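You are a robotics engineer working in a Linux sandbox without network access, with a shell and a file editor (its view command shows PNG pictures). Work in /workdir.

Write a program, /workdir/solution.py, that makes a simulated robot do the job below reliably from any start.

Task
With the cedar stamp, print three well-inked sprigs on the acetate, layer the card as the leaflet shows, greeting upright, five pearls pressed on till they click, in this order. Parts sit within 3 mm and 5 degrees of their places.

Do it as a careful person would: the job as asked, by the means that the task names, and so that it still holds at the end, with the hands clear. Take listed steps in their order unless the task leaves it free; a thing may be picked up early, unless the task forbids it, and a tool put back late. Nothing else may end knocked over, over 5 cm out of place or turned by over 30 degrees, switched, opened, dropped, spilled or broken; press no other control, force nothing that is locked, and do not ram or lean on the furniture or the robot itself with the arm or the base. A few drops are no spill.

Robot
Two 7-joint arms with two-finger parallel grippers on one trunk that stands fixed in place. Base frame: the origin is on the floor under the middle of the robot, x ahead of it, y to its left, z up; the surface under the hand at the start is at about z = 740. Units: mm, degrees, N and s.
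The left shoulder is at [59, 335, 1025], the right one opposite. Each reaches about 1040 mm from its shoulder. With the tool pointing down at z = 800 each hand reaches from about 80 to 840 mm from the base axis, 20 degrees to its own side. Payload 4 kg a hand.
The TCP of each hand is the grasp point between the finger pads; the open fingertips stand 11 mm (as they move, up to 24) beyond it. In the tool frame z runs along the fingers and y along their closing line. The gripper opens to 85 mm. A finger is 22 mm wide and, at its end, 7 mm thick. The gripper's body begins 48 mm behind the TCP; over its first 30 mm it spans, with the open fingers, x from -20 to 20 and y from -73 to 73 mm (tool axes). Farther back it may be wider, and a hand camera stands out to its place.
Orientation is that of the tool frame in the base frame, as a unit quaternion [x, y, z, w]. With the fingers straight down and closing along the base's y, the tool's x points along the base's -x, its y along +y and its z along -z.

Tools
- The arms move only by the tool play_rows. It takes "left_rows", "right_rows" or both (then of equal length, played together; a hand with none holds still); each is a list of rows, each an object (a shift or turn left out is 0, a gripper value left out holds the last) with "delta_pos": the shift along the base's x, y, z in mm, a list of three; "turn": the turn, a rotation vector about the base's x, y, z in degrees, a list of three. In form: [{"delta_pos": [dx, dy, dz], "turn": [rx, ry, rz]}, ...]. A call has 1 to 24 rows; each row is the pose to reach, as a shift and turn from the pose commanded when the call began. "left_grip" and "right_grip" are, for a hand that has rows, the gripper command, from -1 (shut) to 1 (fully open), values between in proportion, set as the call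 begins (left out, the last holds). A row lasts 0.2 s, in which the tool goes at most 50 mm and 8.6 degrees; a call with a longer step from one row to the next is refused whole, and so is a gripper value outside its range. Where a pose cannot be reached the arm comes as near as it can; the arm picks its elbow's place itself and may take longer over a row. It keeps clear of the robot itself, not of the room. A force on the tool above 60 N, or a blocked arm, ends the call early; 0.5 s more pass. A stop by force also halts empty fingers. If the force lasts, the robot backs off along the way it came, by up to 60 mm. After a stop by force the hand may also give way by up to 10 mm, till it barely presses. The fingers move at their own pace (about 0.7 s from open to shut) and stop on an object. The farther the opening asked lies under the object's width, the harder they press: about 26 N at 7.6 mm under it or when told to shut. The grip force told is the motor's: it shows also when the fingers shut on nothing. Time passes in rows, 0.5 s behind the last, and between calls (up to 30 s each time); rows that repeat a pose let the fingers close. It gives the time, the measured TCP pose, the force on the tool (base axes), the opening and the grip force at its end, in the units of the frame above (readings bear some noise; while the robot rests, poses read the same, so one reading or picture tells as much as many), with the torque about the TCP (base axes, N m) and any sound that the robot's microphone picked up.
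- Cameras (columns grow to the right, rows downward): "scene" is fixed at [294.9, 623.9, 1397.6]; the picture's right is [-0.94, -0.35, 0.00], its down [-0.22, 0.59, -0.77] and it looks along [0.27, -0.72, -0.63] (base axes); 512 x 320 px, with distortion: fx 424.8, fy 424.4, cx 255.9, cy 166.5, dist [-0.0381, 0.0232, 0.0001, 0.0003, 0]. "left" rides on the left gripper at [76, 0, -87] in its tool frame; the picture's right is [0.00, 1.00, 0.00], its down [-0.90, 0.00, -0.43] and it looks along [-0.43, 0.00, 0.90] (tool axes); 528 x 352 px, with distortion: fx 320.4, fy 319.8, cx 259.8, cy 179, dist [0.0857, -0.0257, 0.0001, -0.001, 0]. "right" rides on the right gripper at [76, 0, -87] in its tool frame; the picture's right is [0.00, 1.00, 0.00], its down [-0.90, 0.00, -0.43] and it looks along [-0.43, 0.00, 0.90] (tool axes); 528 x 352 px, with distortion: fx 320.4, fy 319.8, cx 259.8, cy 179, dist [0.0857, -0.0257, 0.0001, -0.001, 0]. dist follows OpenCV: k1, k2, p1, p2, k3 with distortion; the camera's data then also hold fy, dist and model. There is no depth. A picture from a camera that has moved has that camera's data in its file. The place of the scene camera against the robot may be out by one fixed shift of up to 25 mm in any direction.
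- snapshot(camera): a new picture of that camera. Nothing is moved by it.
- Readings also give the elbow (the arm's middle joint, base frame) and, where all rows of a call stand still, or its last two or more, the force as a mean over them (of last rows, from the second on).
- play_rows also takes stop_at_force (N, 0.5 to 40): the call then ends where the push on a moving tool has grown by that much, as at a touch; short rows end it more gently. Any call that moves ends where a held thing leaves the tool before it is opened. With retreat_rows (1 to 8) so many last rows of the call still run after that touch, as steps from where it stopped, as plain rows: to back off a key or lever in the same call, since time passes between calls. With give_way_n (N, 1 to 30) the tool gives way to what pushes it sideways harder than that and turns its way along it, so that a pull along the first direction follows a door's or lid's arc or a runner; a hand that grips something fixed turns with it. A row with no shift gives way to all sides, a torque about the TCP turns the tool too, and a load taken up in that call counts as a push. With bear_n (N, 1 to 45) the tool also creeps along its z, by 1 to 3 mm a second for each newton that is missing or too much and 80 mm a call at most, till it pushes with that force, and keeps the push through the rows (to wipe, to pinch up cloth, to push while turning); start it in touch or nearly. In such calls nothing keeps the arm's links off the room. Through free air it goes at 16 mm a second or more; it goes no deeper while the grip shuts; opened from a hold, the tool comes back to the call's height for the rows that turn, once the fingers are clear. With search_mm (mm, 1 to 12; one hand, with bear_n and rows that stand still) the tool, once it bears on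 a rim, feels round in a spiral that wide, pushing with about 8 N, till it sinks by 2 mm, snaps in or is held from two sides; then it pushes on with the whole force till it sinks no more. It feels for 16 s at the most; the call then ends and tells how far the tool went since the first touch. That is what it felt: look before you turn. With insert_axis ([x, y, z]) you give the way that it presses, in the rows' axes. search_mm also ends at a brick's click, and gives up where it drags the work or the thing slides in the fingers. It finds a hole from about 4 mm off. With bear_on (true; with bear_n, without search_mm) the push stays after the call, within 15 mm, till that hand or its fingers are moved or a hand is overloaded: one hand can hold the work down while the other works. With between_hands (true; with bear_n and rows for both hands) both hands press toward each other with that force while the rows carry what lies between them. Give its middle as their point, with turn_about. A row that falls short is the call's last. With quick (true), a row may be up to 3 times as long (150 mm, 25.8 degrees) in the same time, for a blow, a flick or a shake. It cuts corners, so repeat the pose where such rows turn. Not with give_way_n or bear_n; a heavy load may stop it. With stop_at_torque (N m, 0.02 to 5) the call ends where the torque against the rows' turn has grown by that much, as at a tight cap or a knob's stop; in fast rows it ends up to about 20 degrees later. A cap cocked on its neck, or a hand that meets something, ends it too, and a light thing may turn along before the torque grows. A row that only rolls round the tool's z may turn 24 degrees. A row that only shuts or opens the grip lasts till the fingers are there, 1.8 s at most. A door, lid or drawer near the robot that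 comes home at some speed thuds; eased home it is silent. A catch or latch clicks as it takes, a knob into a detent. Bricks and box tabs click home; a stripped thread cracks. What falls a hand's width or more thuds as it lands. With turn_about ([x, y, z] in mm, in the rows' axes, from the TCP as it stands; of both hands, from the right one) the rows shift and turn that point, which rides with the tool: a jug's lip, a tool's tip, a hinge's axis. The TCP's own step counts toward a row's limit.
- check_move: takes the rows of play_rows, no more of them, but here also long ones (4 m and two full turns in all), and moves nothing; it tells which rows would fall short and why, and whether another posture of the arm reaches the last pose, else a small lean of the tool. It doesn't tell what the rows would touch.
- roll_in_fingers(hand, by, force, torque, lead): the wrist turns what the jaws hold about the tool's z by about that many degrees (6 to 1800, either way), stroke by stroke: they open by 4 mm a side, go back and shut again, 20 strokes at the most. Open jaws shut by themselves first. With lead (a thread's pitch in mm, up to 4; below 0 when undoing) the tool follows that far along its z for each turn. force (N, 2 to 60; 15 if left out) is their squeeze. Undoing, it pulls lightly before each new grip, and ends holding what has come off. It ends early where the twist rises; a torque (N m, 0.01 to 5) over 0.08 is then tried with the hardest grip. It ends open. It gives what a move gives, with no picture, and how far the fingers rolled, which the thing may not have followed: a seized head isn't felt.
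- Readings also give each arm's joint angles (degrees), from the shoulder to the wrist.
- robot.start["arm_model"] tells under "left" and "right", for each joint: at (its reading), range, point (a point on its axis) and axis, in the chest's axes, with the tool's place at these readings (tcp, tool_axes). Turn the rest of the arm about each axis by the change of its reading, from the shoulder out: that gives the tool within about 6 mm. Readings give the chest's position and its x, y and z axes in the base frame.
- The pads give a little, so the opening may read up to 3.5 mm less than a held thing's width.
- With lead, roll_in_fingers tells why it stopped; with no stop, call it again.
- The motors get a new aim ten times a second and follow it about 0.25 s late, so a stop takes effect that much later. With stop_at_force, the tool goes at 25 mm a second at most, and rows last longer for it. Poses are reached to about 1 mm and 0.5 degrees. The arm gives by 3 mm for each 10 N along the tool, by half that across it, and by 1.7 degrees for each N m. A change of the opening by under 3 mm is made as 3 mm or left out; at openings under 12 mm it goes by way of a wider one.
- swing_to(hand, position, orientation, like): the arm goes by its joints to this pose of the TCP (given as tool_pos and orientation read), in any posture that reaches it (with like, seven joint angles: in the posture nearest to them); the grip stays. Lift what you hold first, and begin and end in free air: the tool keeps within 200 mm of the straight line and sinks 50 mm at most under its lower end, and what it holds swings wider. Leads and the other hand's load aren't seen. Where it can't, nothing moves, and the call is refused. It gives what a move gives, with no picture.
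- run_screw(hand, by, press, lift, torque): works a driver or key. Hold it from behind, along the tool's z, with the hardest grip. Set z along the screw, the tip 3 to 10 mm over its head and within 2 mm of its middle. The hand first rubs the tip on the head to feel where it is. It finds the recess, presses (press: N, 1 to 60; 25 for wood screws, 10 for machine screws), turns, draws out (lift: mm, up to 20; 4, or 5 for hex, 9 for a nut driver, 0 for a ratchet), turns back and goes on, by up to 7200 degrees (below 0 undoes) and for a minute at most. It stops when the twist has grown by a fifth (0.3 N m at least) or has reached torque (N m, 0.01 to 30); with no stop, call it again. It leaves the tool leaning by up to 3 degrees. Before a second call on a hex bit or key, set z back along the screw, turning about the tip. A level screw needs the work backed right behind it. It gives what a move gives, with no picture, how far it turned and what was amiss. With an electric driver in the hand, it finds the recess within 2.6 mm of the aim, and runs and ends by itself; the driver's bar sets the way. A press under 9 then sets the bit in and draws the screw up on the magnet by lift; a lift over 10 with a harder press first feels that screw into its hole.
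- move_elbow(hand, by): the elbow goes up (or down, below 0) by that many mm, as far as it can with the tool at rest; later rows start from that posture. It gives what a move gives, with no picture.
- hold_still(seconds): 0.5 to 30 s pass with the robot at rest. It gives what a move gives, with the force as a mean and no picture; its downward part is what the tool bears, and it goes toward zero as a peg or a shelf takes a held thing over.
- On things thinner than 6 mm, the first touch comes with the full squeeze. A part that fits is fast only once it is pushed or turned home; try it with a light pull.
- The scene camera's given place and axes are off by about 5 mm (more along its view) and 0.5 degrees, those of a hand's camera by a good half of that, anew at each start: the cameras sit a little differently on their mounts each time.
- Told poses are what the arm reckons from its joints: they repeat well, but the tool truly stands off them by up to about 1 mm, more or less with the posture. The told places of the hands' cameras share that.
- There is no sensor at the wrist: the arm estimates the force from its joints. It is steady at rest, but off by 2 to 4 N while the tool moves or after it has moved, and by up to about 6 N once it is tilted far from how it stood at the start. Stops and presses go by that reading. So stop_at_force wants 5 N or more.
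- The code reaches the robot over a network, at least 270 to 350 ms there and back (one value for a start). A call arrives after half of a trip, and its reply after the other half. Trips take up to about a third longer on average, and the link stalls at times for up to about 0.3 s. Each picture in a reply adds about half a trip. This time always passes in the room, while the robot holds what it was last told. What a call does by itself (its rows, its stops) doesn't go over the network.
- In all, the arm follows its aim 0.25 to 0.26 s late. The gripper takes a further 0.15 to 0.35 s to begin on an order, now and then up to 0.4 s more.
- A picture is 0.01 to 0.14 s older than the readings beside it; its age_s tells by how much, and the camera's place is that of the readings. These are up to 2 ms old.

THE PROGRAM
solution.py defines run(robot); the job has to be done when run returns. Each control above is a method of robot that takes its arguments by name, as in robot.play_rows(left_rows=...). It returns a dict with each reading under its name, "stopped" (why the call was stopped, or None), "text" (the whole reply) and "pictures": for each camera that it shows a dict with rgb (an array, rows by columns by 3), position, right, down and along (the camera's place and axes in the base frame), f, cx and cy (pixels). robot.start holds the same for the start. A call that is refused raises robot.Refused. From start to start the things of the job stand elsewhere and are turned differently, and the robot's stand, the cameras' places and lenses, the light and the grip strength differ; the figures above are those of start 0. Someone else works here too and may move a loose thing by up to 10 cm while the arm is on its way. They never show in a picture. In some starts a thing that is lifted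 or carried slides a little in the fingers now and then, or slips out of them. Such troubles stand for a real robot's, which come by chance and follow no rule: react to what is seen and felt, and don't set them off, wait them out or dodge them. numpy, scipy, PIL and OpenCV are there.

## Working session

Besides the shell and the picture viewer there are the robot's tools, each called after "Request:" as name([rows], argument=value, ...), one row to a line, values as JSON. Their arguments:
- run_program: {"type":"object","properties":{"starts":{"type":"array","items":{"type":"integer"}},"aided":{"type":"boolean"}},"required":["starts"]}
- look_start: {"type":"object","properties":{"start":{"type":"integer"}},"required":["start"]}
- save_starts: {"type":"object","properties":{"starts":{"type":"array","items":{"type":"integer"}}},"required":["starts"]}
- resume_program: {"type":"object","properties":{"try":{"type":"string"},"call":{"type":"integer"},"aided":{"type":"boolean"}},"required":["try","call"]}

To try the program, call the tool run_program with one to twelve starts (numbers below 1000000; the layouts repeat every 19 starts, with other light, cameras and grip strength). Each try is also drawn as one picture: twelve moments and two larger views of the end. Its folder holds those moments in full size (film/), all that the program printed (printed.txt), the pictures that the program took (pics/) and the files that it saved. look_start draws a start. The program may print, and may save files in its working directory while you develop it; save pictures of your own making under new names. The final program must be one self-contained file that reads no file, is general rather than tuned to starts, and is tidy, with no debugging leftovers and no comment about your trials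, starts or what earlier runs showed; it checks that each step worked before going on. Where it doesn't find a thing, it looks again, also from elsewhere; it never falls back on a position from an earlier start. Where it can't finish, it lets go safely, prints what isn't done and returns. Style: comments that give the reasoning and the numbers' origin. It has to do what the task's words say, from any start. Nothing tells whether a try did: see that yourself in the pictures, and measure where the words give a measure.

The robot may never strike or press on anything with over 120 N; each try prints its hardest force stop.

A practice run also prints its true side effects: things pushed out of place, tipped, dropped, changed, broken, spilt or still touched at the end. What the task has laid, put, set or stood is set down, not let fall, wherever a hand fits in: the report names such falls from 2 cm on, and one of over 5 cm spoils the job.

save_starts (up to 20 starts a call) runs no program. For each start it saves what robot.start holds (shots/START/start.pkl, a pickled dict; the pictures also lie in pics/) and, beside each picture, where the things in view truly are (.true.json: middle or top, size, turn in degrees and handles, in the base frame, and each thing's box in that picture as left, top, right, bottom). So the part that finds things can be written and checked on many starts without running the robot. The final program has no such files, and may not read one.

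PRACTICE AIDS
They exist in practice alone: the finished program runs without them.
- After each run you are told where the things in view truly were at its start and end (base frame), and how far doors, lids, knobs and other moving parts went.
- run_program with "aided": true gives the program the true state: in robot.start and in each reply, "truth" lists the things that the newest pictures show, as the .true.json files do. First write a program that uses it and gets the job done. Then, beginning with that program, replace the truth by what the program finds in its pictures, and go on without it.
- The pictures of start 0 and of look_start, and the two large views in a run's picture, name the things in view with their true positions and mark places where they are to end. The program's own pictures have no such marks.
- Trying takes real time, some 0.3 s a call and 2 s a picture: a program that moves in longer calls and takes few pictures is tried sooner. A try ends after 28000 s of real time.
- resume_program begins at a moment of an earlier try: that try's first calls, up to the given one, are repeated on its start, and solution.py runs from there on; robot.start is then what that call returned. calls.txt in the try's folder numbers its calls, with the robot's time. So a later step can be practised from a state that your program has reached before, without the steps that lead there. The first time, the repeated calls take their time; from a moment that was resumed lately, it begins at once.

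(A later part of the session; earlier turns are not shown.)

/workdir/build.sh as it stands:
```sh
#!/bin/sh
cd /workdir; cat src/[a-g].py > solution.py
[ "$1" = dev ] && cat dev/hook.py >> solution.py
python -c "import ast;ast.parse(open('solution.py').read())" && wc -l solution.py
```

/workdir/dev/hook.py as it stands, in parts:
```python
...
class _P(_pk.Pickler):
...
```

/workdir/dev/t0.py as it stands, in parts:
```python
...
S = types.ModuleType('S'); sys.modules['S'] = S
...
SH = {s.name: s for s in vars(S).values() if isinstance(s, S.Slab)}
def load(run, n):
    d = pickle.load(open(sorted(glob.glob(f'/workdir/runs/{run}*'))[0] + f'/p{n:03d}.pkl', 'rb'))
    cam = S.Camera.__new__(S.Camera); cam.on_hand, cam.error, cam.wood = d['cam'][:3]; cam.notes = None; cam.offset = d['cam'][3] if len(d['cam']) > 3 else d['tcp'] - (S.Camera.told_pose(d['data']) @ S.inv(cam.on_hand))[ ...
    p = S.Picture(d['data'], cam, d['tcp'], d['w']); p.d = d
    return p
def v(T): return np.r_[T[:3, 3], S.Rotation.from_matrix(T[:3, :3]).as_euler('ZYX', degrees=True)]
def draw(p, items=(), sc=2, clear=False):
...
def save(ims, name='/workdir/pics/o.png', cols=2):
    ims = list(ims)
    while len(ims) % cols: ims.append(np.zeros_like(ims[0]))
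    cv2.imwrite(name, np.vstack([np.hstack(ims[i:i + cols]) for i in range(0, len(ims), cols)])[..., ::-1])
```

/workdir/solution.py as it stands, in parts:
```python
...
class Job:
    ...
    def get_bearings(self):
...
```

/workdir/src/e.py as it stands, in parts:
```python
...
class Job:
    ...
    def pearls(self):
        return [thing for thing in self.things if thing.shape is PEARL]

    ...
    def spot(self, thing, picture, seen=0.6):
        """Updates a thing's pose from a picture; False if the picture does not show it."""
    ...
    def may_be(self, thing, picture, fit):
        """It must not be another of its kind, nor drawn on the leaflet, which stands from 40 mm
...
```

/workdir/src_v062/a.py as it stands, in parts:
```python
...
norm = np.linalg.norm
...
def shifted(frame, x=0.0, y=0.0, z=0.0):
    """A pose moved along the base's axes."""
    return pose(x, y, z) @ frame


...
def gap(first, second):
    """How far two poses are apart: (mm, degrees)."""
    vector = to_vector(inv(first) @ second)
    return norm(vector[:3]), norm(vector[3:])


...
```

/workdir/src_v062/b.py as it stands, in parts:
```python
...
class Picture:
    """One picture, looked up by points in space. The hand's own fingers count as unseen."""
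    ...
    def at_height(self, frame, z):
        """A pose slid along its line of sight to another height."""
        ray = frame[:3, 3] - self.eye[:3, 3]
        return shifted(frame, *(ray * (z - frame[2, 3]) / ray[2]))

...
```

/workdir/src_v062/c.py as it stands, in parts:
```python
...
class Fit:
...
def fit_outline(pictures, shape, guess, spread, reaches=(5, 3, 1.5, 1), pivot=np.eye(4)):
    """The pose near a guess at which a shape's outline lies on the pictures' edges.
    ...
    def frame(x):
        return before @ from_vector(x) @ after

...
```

View /workdir/pics/o.png

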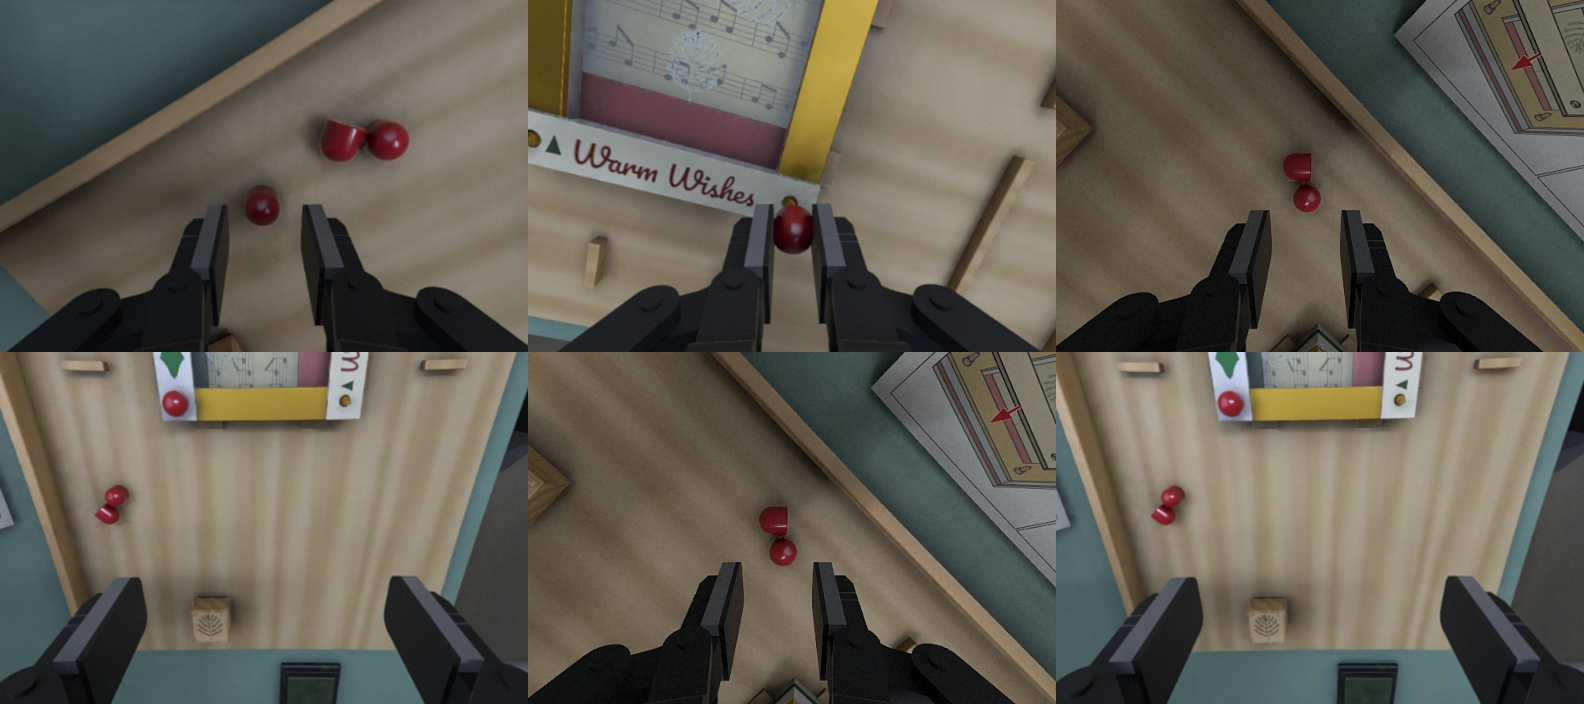

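```bash
cd /workdir; cat src/a.py src/b.py
```

```text
"""Window card: stamp three sprigs, stack the layers on the pegs, press five pearls on.

Everything is found with the hand cameras. A colour template gives a thing's rough
place, and its known outline, fitted to the picture's edges, gives its pose. The holes
leave under 1 mm of play round the pegs, so a held layer and the card are measured in
one picture, where most errors of camera and arm cancel.

Units are mm, degrees and N. A pose is a 4 x 4 matrix in the base frame. A thing's own
frame has its origin in the middle of its top face, x towards the card's upper edge,
y to the card's left and z up. A hand's frame is the tool's, turned so that z points up
as well: the fingers close along y, and the camera looks towards +x.
"""
import contextlib
import functools
import itertools
from dataclasses import dataclass, replace

import cv2
import numpy as np
from scipy.ndimage import gaussian_filter1d, median_filter
from scipy.spatial import cKDTree
from scipy.spatial.transform import Rotation

inv = np.linalg.inv
norm = np.linalg.norm


class Trouble(Exception):
    """A step could not be done; the text says why."""


class Lost(Trouble):
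    """A thing is nowhere to be seen."""


class Dropped(Trouble):
    """What the hand held is gone."""


# ---------------------------------------------------------------- poses

def pose(x=0.0, y=0.0, z=0.0, yaw=0.0, pitch=0.0, roll=0.0):
    matrix = np.eye(4)
    matrix[:3, :3] = Rotation.from_euler("ZYX", [yaw, pitch, roll], degrees=True).as_matrix()
    matrix[:3, 3] = x, y, z
    return matrix


def from_vector(vector):
    """The pose for a shift and a rotation vector."""
    matrix = np.eye(4)
    matrix[:3, :3] = cv2.Rodrigues(np.radians(np.asarray(vector[3:6], float)))[0]
    matrix[:3, 3] = vector[:3]
    return matrix


def to_vector(matrix):
    return np.r_[matrix[:3, 3], Rotation.from_matrix(matrix[:3, :3]).as_rotvec(degrees=True)]


def carry(frame, points):
    """Points given in a frame, in that frame's parent."""
    return np.asarray(points, float) @ frame[:3, :3].T + frame[:3, 3]


def shifted(frame, x=0.0, y=0.0, z=0.0):
    """A pose moved along the base's axes."""
    return pose(x, y, z) @ frame


def wrap(angle):
    return (angle + 180) % 360 - 180


def yaw_of(frame):
    return np.degrees(np.arctan2(frame[1, 0], frame[0, 0]))


def tilt_of(frame):
    return np.degrees(np.arccos(np.clip(frame[2, 2], -1, 1)))


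def levelled(frame, z=None):
    return pose(frame[0, 3], frame[1, 3], frame[2, 3] if z is None else z, yaw_of(frame))


def gap(first, second):
    """How far two poses are apart: (mm, degrees)."""
    vector = to_vector(inv(first) @ second)
    return norm(vector[:3]), norm(vector[3:])


def grid(half_x, half_y, step, z=0.0):
    """Points of a plane, as rows along x and columns along y, centred on the origin."""
    xs, ys = (np.arange(-int(half / step), int(half / step) + 1) * step for half in (half_x, half_y))
    x, y = np.meshgrid(xs, ys, indexing="ij")
    return np.dstack([x, y, np.full(x.shape, z)])


def corners(half_x, half_y, *heights):
    return list(itertools.product((-half_x, half_x), (-half_y, half_y), heights))


def in_box(points, x, y, half_x, half_y):
    return (abs(points[..., 0] - x) <= half_x) & (abs(points[..., 1] - y) <= half_y)


def least_squares(misfit, prior, start, noise, rounds=4):
    """Gauss-Newton. Misfits well beyond the noise lose their weight; priors never do.

    The errors along an outline are far from independent, so however many samples there
    are, they count as 30.
    """
    def both(x):
        return np.r_[misfit(x) / noise, prior(x)]

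    x = np.array(start, float)
    count = len(misfit(x))
    for _ in range(rounds):
        errors = both(x)
        slopes = np.array([both(x + 0.02 * axis) - errors for axis in np.eye(len(x))]).T / 0.02
        weights = np.ones(len(errors))
        weights[:count] = min(1, 30 / max(count, 1)) / (1 + (errors[:count] / 2) ** 2) ** 2
        weighted = slopes.T * weights
        x -= np.linalg.solve(weighted @ slopes, weighted @ errors)
    return x


# ---------------------------------------------------------------- pictures

def tip_length(opening):
    """How far the fingertips stand beyond the TCP; they swing back as they open."""
    return np.interp(opening, [0, 20, 30, 42.5, 60, 85.3], [23.9, 24, 23.5, 22.2, 18.7, 10.8])


class Camera:
    """A hand camera: how it really sits on its hand, and how it sees the board's wood."""

    def __init__(self, data, hand):
        self.on_hand = inv(hand) @ self.told_pose(data)
        self.offset = np.zeros(3)  # from its told places to the arm's readings, in the base frame
        self.error = np.zeros(6)   # from its told pose to the true one
        self.wood = None
        self.notes = None  # the card's printed notes as this camera sees them

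    @staticmethod
    def told_pose(data):
        frame = pose(*data["position"])
        axes = np.array([data["right"], data["down"], data["along"]]).T
        frame[:3, :3] = Rotation.from_matrix(axes).as_matrix()
        return frame

    def learn_offset(self, pictures):
        """Told places lie up to 2 mm off the arm's readings, and moves go by those. With the
        hand turned several ways, that offset can be told from the camera's place on the hand."""
        terms = np.vstack([np.hstack([picture.hand[:3, :3], -np.eye(3, 2)]) for picture in pictures])
        told = np.concatenate([picture.told[:3, 3] - picture.tcp for picture in pictures])
        self.on_hand[:3, 3], self.offset[:2] = np.split(np.linalg.lstsq(terms, told, rcond=None)[0], [3])

    def learn_wood(self, pictures):
        """The commonest warm colour is the board. Colours taken against it hold in any light."""
        logs = np.concatenate([picture.logs[picture.clear > 0] for picture in pictures])
        warm = logs[(logs[:, 0] > logs[:, 1]) & (logs[:, 1] > logs[:, 2] + 0.05) & (logs[:, 1] > 4)]
        if len(warm) < 1000:
            raise Trouble("the board is not in view")
        hues = -np.diff(warm, axis=1)
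        counts, *bins = np.histogram2d(*hues.T, bins=40, range=[[0, 0.8], [0, 0.8]])
        peak = np.unravel_index(cv2.GaussianBlur(counts, (0, 0), 1.5).argmax(), counts.shape)
        near = norm(hues - [edges[k] + 0.01 for edges, k in zip(bins, peak)], axis=1) < 0.06
        self.wood = np.median(warm[near], axis=0)


class Picture:
    """One picture, looked up by points in space. The hand's own fingers count as unseen."""

    def __init__(self, data, camera, tcp, opening):
        self.camera = camera
        self.told, self.tcp = camera.told_pose(data), tcp
        self.focal = np.array([data["f"], data.get("fy", data["f"])])
        self.centre = np.array([data["cx"], data["cy"]])
        self.lens = data.get("dist", np.zeros(5))
        self.rgb = cv2.GaussianBlur(data["rgb"].astype(np.float32), (0, 0), 0.6)
        self.logs = np.log(self.rgb + 4)
        self.clear = np.zeros(self.rgb.shape[:2], np.uint8)
        self.clear[2:-2, 2:-2] = 1
        self.hide_fingers(opening)

    @property
    def hand(self):
        """The hand's pose. The camera's told pose is steadier than the arm's own reading."""
        return shifted(self.told, *self.camera.offset) @ inv(self.camera.on_hand)

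    @property
    def eye(self):
        return self.hand @ self.camera.on_hand @ from_vector(self.camera.error)

    def project(self, points, eye=None):
        eye = self.eye if eye is None else eye
        x, y, depth = np.moveaxis((np.asarray(points, float) - eye[:3, 3]) @ eye[:3, :3], -1, 0)
        x, y = x / np.maximum(depth, 1), y / np.maximum(depth, 1)
        k1, k2, p1, p2, k3 = self.lens
        r = np.minimum(x * x + y * y, 2)  # the lens polynomial folds back outside the picture
        bulge = 1 + r * (k1 + r * (k2 + r * k3))
        return np.stack([x * bulge + 2 * p1 * x * y + p2 * (r + 2 * x * x),
                         y * bulge + 2 * p2 * x * y + p1 * (r + 2 * y * y)], -1) * self.focal + self.centre

    def hide(self, body):
        """Counts all that lies behind a convex body, given by its corners, as unseen."""
        cv2.fillConvexPoly(self.clear, cv2.convexHull(np.round(self.project(body)).astype(np.int32)), 0)

    def hide_fingers(self, opening):
        inner, tip = opening / 2 - 0.5, tip_length(opening)
        # Cross-sections (half width, y from, y to, depth) of finger and link, with 1 mm to spare.
        finger = [(10, inner, inner + 9, tip + 1), (12, inner, inner + 9, tip - 3),
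                  (9, inner, inner + 16, tip - 5), (12, inner, inner + 15, tip - 39)]
        link = [(13, inner + 3, inner + 24, tip - 41), (19, 8 + inner / 4, 52 + inner / 2, -52)]
        for side, sections in itertools.product((-1, 1), (finger, link)):
            self.hide(carry(self.hand, [(x, side * y, -depth) for half, *ys, depth in sections
                                        for x in (-half, half) for y in ys]))

    def at_height(self, frame, z):
        """A pose slid along its line of sight to another height."""
        ray = frame[:3, 3] - self.eye[:3, 3]
        return shifted(frame, *(ray * (z - frame[2, 3]) / ray[2]))

    def at(self, image, pixels):
        """An image of this picture's size, read at any array of pixel positions."""
        rows = np.clip(pixels, -50, 5000).astype(np.float32).reshape(pixels.shape[0], -1, 2)
        values = cv2.remap(image, rows, None, cv2.INTER_LINEAR)
        return values.reshape(pixels.shape[:-1] + image.shape[2:])

    def colours(self, points):
        """(lightness, red over green, green over blue) as logarithms against the wood, and
        whether each point is in view."""
        return self.colours_at(self.project(points))

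    def colours_at(self, pixels):
        logs = self.at(self.logs, pixels) - self.camera.wood
        return np.concatenate([logs.mean(-1, keepdims=True), -np.diff(logs)], -1), self.at(self.clear, pixels) > 0
```

```bash
cd /workdir; cat src/d.py; cat dev/x_drop.py; cat dev/sub.py
```

```text
# ---------------------------------------------------------------- arms

FLIP = pose(pitch=180)  # from a hand's frame to the tool's, and back
TOUCH = 6               # N; the force reading is off by up to 4 N while the arm moves
REACH = 722             # shoulder to wrist; upper arm and forearm make 735 mm
TWISTS = 15, 325        # the last joint's range of 350 degrees, less what the elbow's posture takes
LEANS = -30, 55         # about the closing line; further, the camera or the wrist nears the table
ROLL = 30               # across that line; further, the fingers' links near the table


class Arm:
    def __init__(self, robot, name):
        self.robot, self.name, self.side = robot, name, 1 if name == "left" else -1
        model = robot.start["arm_model"][name]
        self.shoulder = np.add(robot.start["chest position"], model["point"][1])
        self.hand_length = norm(np.subtract(model["tcp"], model["point"][5]))
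        self.held = None   # the thing in the fingers
        self.hold = None   # its pose in the hand's frame
        self.heard = ""
        self.read(robot.start)
        self.camera = Camera(robot.start["pictures"][name], self.pose)

    def read(self, reply):
        tool = pose(*reply[self.name + "_tool_pos"])
        tool[:3, :3] = Rotation.from_quat(reply[self.name + "_orientation"]).as_matrix()
        self.pose = tool @ FLIP
        self.opening = reply[self.name + "_grip_width"]
        self.squeeze = reply[self.name + "_finger_force"]
        self.heard += str(reply.get("heard") or "")

    def look(self):
        data = self.robot.snapshot(camera=self.name)["pictures"][self.name]
        return Picture(data, self.camera, self.pose[:3, 3], self.opening)

    def posture(self, frames):
        """For hand poses: how far the wrist is from the shoulder, its bearing from there,
        and how far the last joint is wound up."""
        wrist = frames[..., :3, 3] + self.hand_length * frames[..., :3, 2] - self.shoulder
        bearing = np.degrees(np.arctan2(wrist[..., 1], wrist[..., 0]))
        # The yaw that is left once the hand is swung upright by the shortest way.
        yaw = np.degrees(np.arctan2(frames[..., 1, 0] - frames[..., 0, 1], frames[..., 0, 0] + frames[..., 1, 1]))
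        return norm(wrist, axis=-1), bearing, (self.side * (yaw - bearing) + 10) % 360 - 10

    def strain(self, frames):
        """A cost for hand poses: 0 well within the arm's range, infinite outside it."""
        reach, _, twist = self.posture(frames)
        slack = np.minimum(twist - TWISTS[0], TWISTS[1] - twist)
        cost = np.maximum(reach - 690, 0) / 20 + np.maximum(25 - slack, 0) / 25
        lean, roll = np.degrees(np.arcsin([-frames[..., 2, 0], abs(frames[..., 2, 1])]))
        able = (reach <= REACH) & (slack >= 0) & (LEANS[0] <= lean) & (lean <= LEANS[1]) & (roll <= ROLL)
        return np.where(able, cost + (roll / 7) ** 2, np.inf)

    def coordinates(self, frame):
        """Place, lean about the base's x and y, and yaw. On a straight line between two sets of
        these the wrist goes straight as well, and the last joint never passes its stop."""
        _, bearing, twist = self.posture(frame)
        axis = np.cross(UP, frame[:3, 2])
        lean = axis / (norm(axis) + 1e-12) * tilt_of(frame)
        return np.r_[frame[:3, 3], lean[:2], bearing + self.side * twist]

    def play(self, frames, opening=None, guard=None):
        """Goes through poses, one a row. Returns whether it got to the last without a touch."""
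        rows = [{"delta_pos": (frame[:3, 3] - self.pose[:3, 3]).tolist(),
                 "turn": to_vector(frame @ inv(self.pose))[3:].tolist()} for frame in frames]
        order = {self.name + "_rows": rows}
        if opening is not None:
            order[self.name + "_grip"] = float(np.clip(opening / 42.5 - 1, -1, 1))
        if guard:
            order["stop_at_force"] = guard
        return self.run(order)

    def run(self, order):
        reply = self.robot.play_rows(**order)
        self.read(reply)
        if self.held and self.squeeze < 3:  # sliding or falling? The fingers need a second to tell.
            self.read(self.robot.hold_still(seconds=1))
        if self.held and (self.opening < 4 or self.squeeze < 3):
            thing = self.held
            thing.known, thing.fallen = False, True
            self.let_go()
            raise Dropped(f"the {thing.shape.name} slipped out of the fingers")
        return not reply["stopped"]

    def move(self, target, pace=35, opening=None, guard=None):
        """Goes straight to a pose, pace mm a row. Returns False if it met something or fell short."""
        while True:
            start = self.coordinates(self.pose)
            way = self.coordinates(target) - start
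            count = int(np.ceil(max(norm(way[:3]) / pace, norm(way[3:]) / 7.5, 1)))
            rows = min(count, 22)  # keeps a call's turn under 180 degrees
            stations = start + np.outer(np.arange(1, rows + 1) / count, way)
            frames = [from_vector([*station[:5], 0]) @ pose(yaw=station[5]) for station in stations]
            if not self.play(frames, opening, guard) or gap(self.pose, frames[-1])[0] > 12:
                return False
            if rows == count:
                return True

    def travel(self, target, height, opening=None):
        """Up to a height of the TCP, across, and down."""
        def go(station, opening):
            if not self.move(station, opening=opening):
                raise Trouble(f"the {self.name} arm cannot get to {np.round(station[:3, 3])}")

        if height - self.pose[2, 3] > 2:
            go(shifted(self.pose, z=height - self.pose[2, 3]), None)
        if height - target[2, 3] > 2:
            go(shifted(target, z=height - target[2, 3]), opening)
        go(target, opening)

    def rise(self, by, pace=15):
        """Goes up, as far as it can. Under load the arm has given way, and falls short by that at first."""
        target = shifted(self.pose, z=by)
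        self.move(target, pace)
        if target[2, 3] - self.pose[2, 3] > 3:
            self.move(target, pace)

    def lower(self, target, pace=1.0, guard=TOUCH):
        """A slow, guarded move. The stop comes 0.25 s late, so 1 mm a row adds about 4 N."""
        return self.move(target, pace, guard=guard)

    def settle(self, target, points=((0, 0, 0),), tolerance=0.45):
        """Corrects until points of the hand's frame are over their places at a target pose.
        Returns False if it met something.

        The joints stick and then jump by up to 1 mm, so a small error is ordered only in part.
        """
        for _ in range(6):
            error = carry(target, points) - carry(self.pose, points)
            if norm(error[:, :2], axis=1).max() < tolerance and abs(error[:, 2]).max() < 1.2:
                break
            step = to_vector(inv(self.pose) @ target)
            if not self.lower(self.pose @ from_vector(step * (0.6 if abs(error).max() < 1.5 else 1)), 3):
                return False
        return True

    def grip(self, opening):
        self.play([self.pose], opening)

    def take(self, width, share):
        """Grips with a share of the full strength. The squeeze sets in 1 mm under a thing's
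        width, and is full 9 mm further."""
        self.grip(width - 1 - 9 * share if share < 1 else 0)
        return -2 < self.opening - width < 4 and self.squeeze > 3

    def let_go(self, clearance=9):
        thing, self.held = self.held, None
        thing.frame = self.pose @ self.hold
        self.grip(max(self.opening, thing.shape.width) + clearance)

    def bear(self, force, seconds):
        self.run({self.name + "_rows": [{}] * int(seconds / 0.2), "bear_n": force})

    def rest_pose(self):
        return pose(450, self.side * 410, 1000, self.side * 90)

    def unfold(self):
        """Takes the elbow-up posture for which the ranges above hold."""
        target = shifted(self.rest_pose(), 30, -self.side * 80, 20) @ FLIP
        self.read(self.robot.swing_to(hand=self.name, position=target[:3, 3].tolist(), like=[0, 20, 0, 85, 0, 75, 90],
                                      orientation=Rotation.from_matrix(target[:3, :3]).as_quat().tolist()))

    def park(self):
        if self.side * self.pose[1, 3] < 300 or self.pose[2, 3] < 950:
            if self.pose[2, 3] < 840:
                self.move(shifted(self.pose, z=845 - self.pose[2, 3]))
            self.move(self.rest_pose(), 45)
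_DROP.update({'green band': (0.06, 1), 'red band': (0.06, 1), 'acetate window': (0.06, 1), 'gold frame': (0.06, 1), 'holly band': (0.12, 1), 'greeting band': (0.12, 1), 'pearl': (0.08, 1)})
def sub(f, a, b):
    f = '/workdir/' + f; s = open(f).read(); assert s.count(a) == 1, (f, s.count(a), a); open(f, 'w').write(s.replace(a, b))
def between(f, a, b, new):
    f = '/workdir/' + f; s = open(f).read(); assert s.count(a) == 1, (f, s.count(a), a); i = s.index(a); j = s.index(b, i + 1) if b else len(s)
    open(f, 'w').write(s[:i] + new + s[j:])
```

```bash
cd /workdir; ./build.sh dev; cat >> solution.py <<'E'
def _run(robot):
    J = Job(robot); J.get_bearings(); _P(open('job.pkl', 'wb')).dump(J)
E
sed -n '395,480p' runs/062_start131/calls.txt | tr '\n' ';' | cut -c1-3000; ls runs/062_start131/pics | grep png | tr '\n' ' '
```

```text
1856 solution.py
395 731.7 s play_rows;396 732.1 s snapshot;397 737.7 s play_rows;398 738.0 s snapshot;399 739.5 s play_rows;400 740.7 s play_rows;401 743.3 s play_rows;402 745.0 s play_rows;403 746.7 s play_rows;404 747.0 s snapshot;405 751.9 s play_rows;406 752.2 s snapshot;407 753.5 s play_rows;408 754.6 s play_rows;409 755.7 s play_rows;410 758.1 s play_rows;411 759.8 s play_rows;412 761.6 s play_rows;413 762.7 s play_rows;414 763.0 s snapshot;415 768.6 s play_rows;416 769.0 s snapshot;417 771.7 s play_rows;418 773.4 s play_rows;419 775.0 s play_rows;420 775.4 s snapshot;421 781.0 s play_rows;422 781.4 s snapshot;423 782.9 s play_rows;424 784.1 s play_rows;425 785.2 s play_rows;426 787.6 s play_rows;427 789.3 s play_rows;428 791.1 s play_rows;429 792.1 s play_rows;430 792.5 s snapshot;431 797.3 s play_rows;432 797.7 s snapshot;433 799.0 s play_rows;434 800.0 s play_rows;435 802.6 s play_rows;436 804.5 s play_rows;437 806.1 s play_rows;438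 807.1 s play_rows;439 807.5 s snapshot;440 812.7 s play_rows;441 813.1 s snapshot;442 815.8 s play_rows;443 817.4 s play_rows;444 819.2 s play_rows;445 819.5 s snapshot;446 825.0 s play_rows;447 825.3 s snapshot;448 826.8 s play_rows;449 829.5 s play_rows;450 831.2 s play_rows;451 833.6 s play_rows;452 833.9 s snapshot;453 839.3 s play_rows;454 839.7 s snapshot;455 842.5 s play_rows;456 844.1 s play_rows;457 845.8 s play_rows;458 846.8 s play_rows;459 847.2 s snapshot;460 852.3 s play_rows;461 852.6 s snapshot;462 855.5 s play_rows;463 857.1 s play_rows;464 858.7 s play_rows;465 859.1 s snapshot;466 865.4 s play_rows;467 865.7 s snapshot;468 867.2 s play_rows;469 868.2 s play_rows;470 870.8 s play_rows;471 872.5 s play_rows;472 874.2 s play_rows;473 875.2 s play_rows;474 875.6 s snapshot;475 881.2 s play_rows;476 881.6 s snapshot;477 884.4 s play_rows;478 886.2 s play_rows;479 887.3 s play_rows;480 890.7 s play_rows;
000_left.png 000_right.png 000_scene.png 005_left.png 008_left.png 012_right.png 014_right.png 017_right.png 020_right.png 022_right.png 025_right.png 037_left.png 040_left.png 042_left.png 045_left.png 055_right.png 059_left.png 062_left.png 068_left.png 071_left.png 074_left.png 102_left.png 105_left.png 114_left.png 116_left.png 143_left.png 148_left.png 156_left.png 158_left.png 185_left.png 187_left.png 204_left.png 208_right.png 210_right.png 219_right.png 223_right.png 229_right.png 231_right.png 233_right.png 235_right.png 244_right.png 253_right.png 258_right.png 260_right.png 264_left.png 266_left.png 277_left.png 279_left.png 281_left.png 290_left.png 301_left.png 306_left.png 308_left.png 313_right.png 315_right.png 326_right.png 336_right.png 341_right.png 343_right.png 345_right.png 347_right.png 355_right.png 361_right.png 365_right.png 367_right.png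 371_left.png 373_left.png 383_left.png 393_left.png 397_left.png 399_left.png 403_right.png 405_right.png 413_right.png 421_right.png 423_right.png 434_left.png 436_left.png 439_left.png 443_left.png 445_left.png 451_left.png 453_left.png 461_left.png 464_left.png 468_left.png 470_left.png 478_left.png 480_left.png 487_left.png 490_left.png 494_left.png 496_left.png 501_left.png 503_left.png 508_left.png 510_left.png 515_left.png 517_left.png 524_left.png 526_left.png 533_left.png 535_left.png 545_left.png 558_left.png 561_left.png 569_left.png 582_right.png 587_left.png 590_right.png 594_left.png 597_right.png 601_left.png 605_right.png 609_left.png 612_right.png 616_left.png 619_right.png 623_left.png 627_right.png 631_left.png 634_right.png 638_left.png 641_right.png 645_left.png 649_right.png 653_left.png 656_right.png 660_left.png 663_right.png 667_right.png 
```

Request:
run_program(starts=[131], aided=true)

```text
start 131: the program ran to its end; ended at 88 s after 39 calls; force stops 0; side effects: none; picture: runs/063_start131/film.png
truly, at the start (base frame, mm): cedar stamp middle [670.0, 165.0, 758.0], turned -90.0 degrees; framed acetate window middle [540.0, 110.0, 750.0], turned -90.0 degrees; red ribbon band middle [660.0, -290.0, 757.0], turned -90.0 degrees; green spacer band middle [738.0, -290.0, 757.0], turned -90.0 degrees; gold card frame middle [540.0, -290.0, 757.0], turned -90.0 degrees; cream greeting band middle [495.0, -90.0, 757.0], turned -90.0 degrees; white holly band middle [742.0, -90.0, 761.0], turned -90.0 degrees; large red pearl middle [740.0, 40.0, 754.0], turned -90.0 degrees; large red pearl middle [675.0, 40.0, 754.0], turned -90.0 degrees; large red pearl middle [740.0, 98.0, 754.0], turned -90.0 degrees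; large red pearl middle [675.0, 98.0, 754.0], turned -90.0 degrees; large red pearl middle [699.0, 289.0, 748.0], turned -104.0 degrees; music paper card back middle [620.0, -90.0, 764.0], turned -90.0 degrees; card project board middle [620.0, -90.0, 755.0], turned -90.0 degrees; green ink pad middle [565.0, 290.0, 748.0], turned -90.0 degrees
truly, at the end (base frame, mm): cedar stamp middle [670.0, 165.0, 758.0], turned -90.0 degrees; framed acetate window middle [540.0, 110.0, 750.0], turned -90.0 degrees; red ribbon band middle [660.0, -290.0, 757.0], turned -90.0 degrees; green spacer band middle [738.0, -290.0, 757.0], turned -90.0 degrees; gold card frame middle [540.0, -290.0, 757.0], turned -90.0 degrees; cream greeting band middle [495.0, -90.0, 757.0], turned -90.0 degrees; white holly band middle [742.0, -90.0, 761.0], turned -90.0 degrees; large red pearl middle [740.0, 40.0, 754.0], turned -90.0 degrees; large red pearl middle [675.0, 40.0, 754.0], turned -90.0 degrees; large red pearl middle [740.0, 98.0, 754.0], turned -90.0 degrees; large red pearl middle [675.0, 98.0, 754.0], turned -90.0 degrees; large red pearl middle [699.0, 289.0, 748.0], turned -104.0 degrees; music paper card back middle [620.0, -90.0, 764.0], turned -90.0 degrees; card project board middle [620.0, -90.0, 755.0], turned -90.0 degrees; red napkin middle [564.0, -545.0, 757.0], its own corners [[629.0, -448.0, 745.0], [587.0, -514.0, 740.0], [487.0, -640.0, 741.0], [609.0, -533.0, 778.0]], 28% lying open; card leaflet middle [931.0, -142.0, 873.0], turned -90.0 degrees
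```

```bash
cd /workdir; python - <<'E'
from PIL import Image, ImageDraw
import json
names=['434_left','436_left','439_left','443_left','445_left','451_left','453_left','461_left','464_left','468_left','470_left','478_left','480_left','487_left','490_left','494_left','496_left','501_left','503_left','508_left','510_left','515_left','517_left','524_left','526_left','533_left','535_left','545_left']
w,h=352,235
im=Image.new('RGB',(w*5,h*6))
for k,n in enumerate(names):
    p=Image.open(f'runs/062_start131/pics/{n}.png').resize((w,h)); ImageDraw.Draw(p).text((4,4),n,fill=(255,255,0))
    im.paste(p,(w*(k%5),h*(k//5)))
im.save('pics/o.png')
E
```

```text
(no output)
```

View /workdir/pics/o.png

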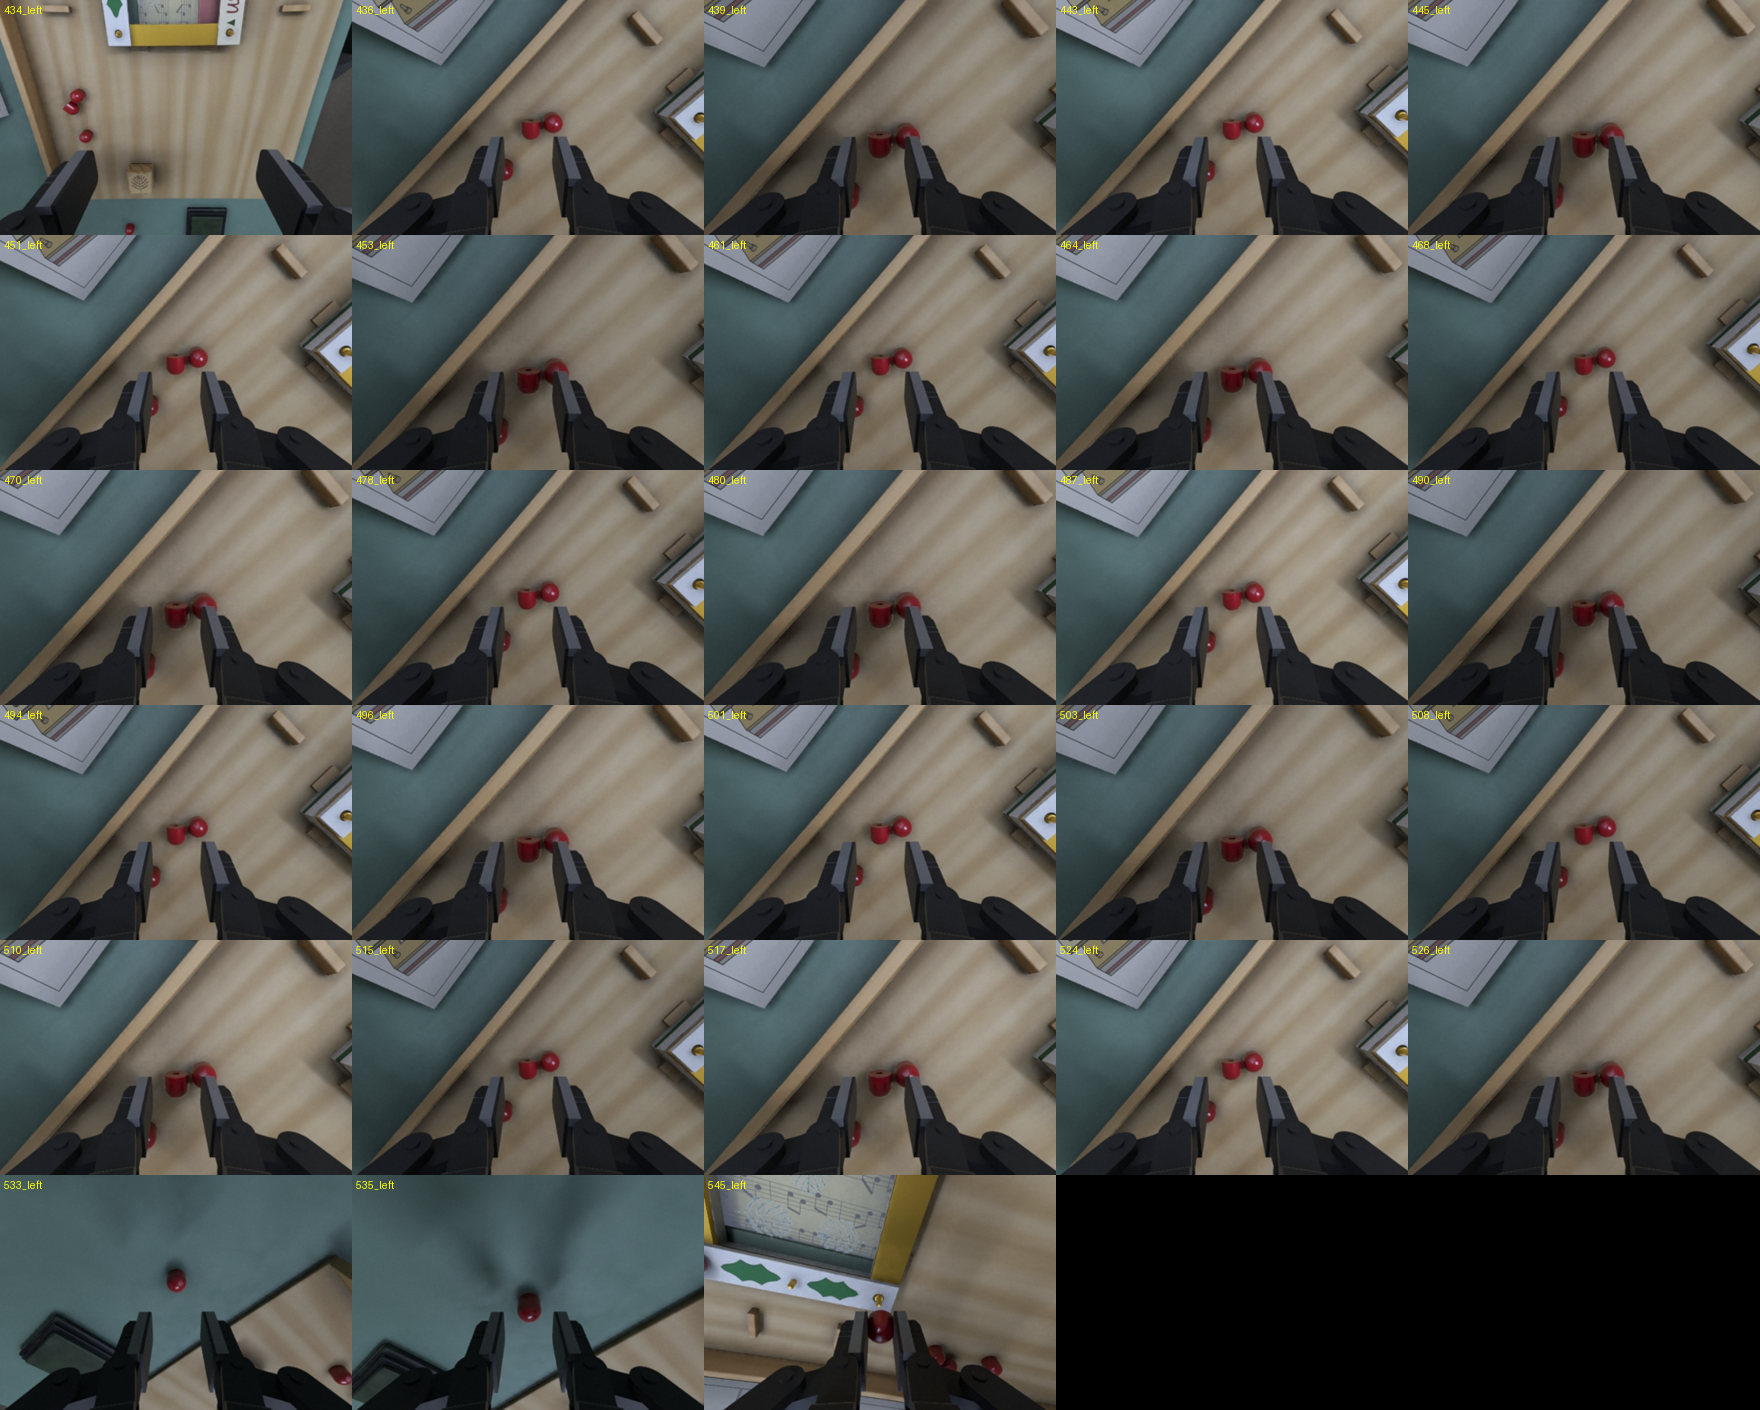

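```bash
cd /workdir; cat dev/t3j.py; cat > dev/t70.py <<'E'
from t0 import *
import json
def job(path):
    class U(pickle.Unpickler):
        def persistent_load(s, k): return None if k == 'robot' else Exception if k == 'refused' else getattr(S,k[1]) if isinstance(k, tuple) else SH[k]
    return U(open(path,'rb')).load()
def pic(J,run,n,opening):
    f=f'/workdir/runs/{run}/pics/{n}.json'; d=json.load(open(f)); d['rgb']=cv2.imread(f[:-4]+'png')[...,::-1].copy()
    cam=J.arms['right' in n].camera
    p=S.Picture(d,cam,np.zeros(3),opening); p.d={'data':d}; return p
if __name__=='__main__':
    J=job('/workdir/runs/063_start131/job.pkl')
    P=J.pearls(); [print(v(t.frame),t.known) for t in P]
    up=min(P,key=lambda t:S.norm(t.frame[:2,3]-[740,40])); top=min(P,key=lambda t:S.norm(t.frame[:2,3]-[675,98]))
    top.fallen=True; top.known=False; top.frame=S.shifted(up.frame,0,20)
    ims=[]
    for n,o in (('434_left',85),('436_left',28),('439_left',28),('526_left',28)):
        p=pic(J,'062_start131',n,o); print(n,J.spot(top,p,0.45),v(top.footing),top.toppled); ims.append(draw(p,[(S.PEARL,top.frame,(0,255,0))],1))
    for n,o in (('582_right',28),('587_left',85),('590_right',28),('594_left',85)):
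        p=pic(J,'062_start131',n,o)
        f=S.fit_outline([p],S.PEARL,up.frame,[5,5,.3,.1,.1,.1],(4,2.5,1.5,1)); print(n,v(f.frame),f.match,f.seen,J.may_be(up,p,f), S.gap(p.at_height(f.frame, top.frame[2, 3]), top.frame)[0])
        ims.append(draw(p,[(S.PEARL,f.frame,(0,255,0))],1))
E
cd dev; python t70.py
```

```text
from t0 import *
import time,re,pickle
def job(run,call):
    start=pickle.load(open('/workdir/shots/2/start.pkl','rb'))
    class R: pass
    r=R(); r.start=start
    class U(pickle.Unpickler):
        def persistent_load(s,k): return r if k=='robot' else KeyError if k=='refused' else getattr(S,k[1]) if isinstance(k,tuple) else SH[k]
    return U(open(f'/workdir/runs/{run}/job{call:04d}.pkl','rb')).load()
def looks_after(run,call):
    L=open(f'/workdir/runs/{run}/dev.log').read().split('\n')
    looks=[(int(re.match(r'\[(\d+)',l)[1]),int(re.search(r'look (\d+)',l)[1])) for l in L if '] look ' in l]
    return [n for c,n in looks if c>call]
if __name__=='__main__':
  for run,call in (('036_start3',72),('036_start6',71)):
    J=job(run,call); th=J.thing(S.GREEN_BAND); f0=th.frame
    ims=[]
    for n in looks_after(run,call)[:4]:
        p=load(run,n); th.frame=f0; th.known=False; t0=time.time()
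        ok=J.spot(th,p); print(run,n,ok,v(th.frame),f'{time.time()-t0:.1f}s',[(t['centre'],t['yaw'],t['tilt']) for t in p.d['truth'] if 'green sp' in t['name']])
        if ok:
            t0=time.time(); pl=J.plan(th,[[th.home@S.pose(yaw=y,pitch=q)] for y in (0,180) for q in (0,-45,45)],True)
            print('   plan',f'{pl.cost:.1f}',pl.arm and (pl.arm.name,v(pl.grip),v(th.frame@pl.grip),pl.span,pl.opening,v(pl.goals[0])),f'{time.time()-t0:.1f}s')
[699.04 288.63 756.2   -0.     0.     0.  ] True
[675.84  39.06 762.19   0.    -0.    -0.  ] True
[740.67  39.32 762.19   0.     0.     0.  ] True
[675.55  96.8  762.19   0.     0.    -0.01] True
[740.53  97.15 762.19  -0.    -0.    -0.  ] True
434_left True [752.09  54.41 760.38 -45.8    0.    -0.  ] True
436_left True [750.75  52.84 760.3  -46.19  -0.     0.  ] True
439_left True [750.39  53.38 759.03 -47.07  -0.     0.  ] True
526_left True [750.52  53.64 758.58 -48.48  -0.     0.  ] True
582_right [741.48  39.54 762.19   0.     0.     0.  ] 0.8333333333333334 1.0 True 24.474161859774835
587_left [741.05  39.62 762.19  -0.     0.     0.  ] 0.9583333333333334 1.0 True 18.265122636741115
590_right [741.1   39.31 762.17   0.     0.    -0.  ] 0.8333333333333334 1.0 True 24.869138252907867
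594_left [740.62  38.92 762.18  -0.     0.     0.  ] 1.0 1.0 True 18.992449954808926
```

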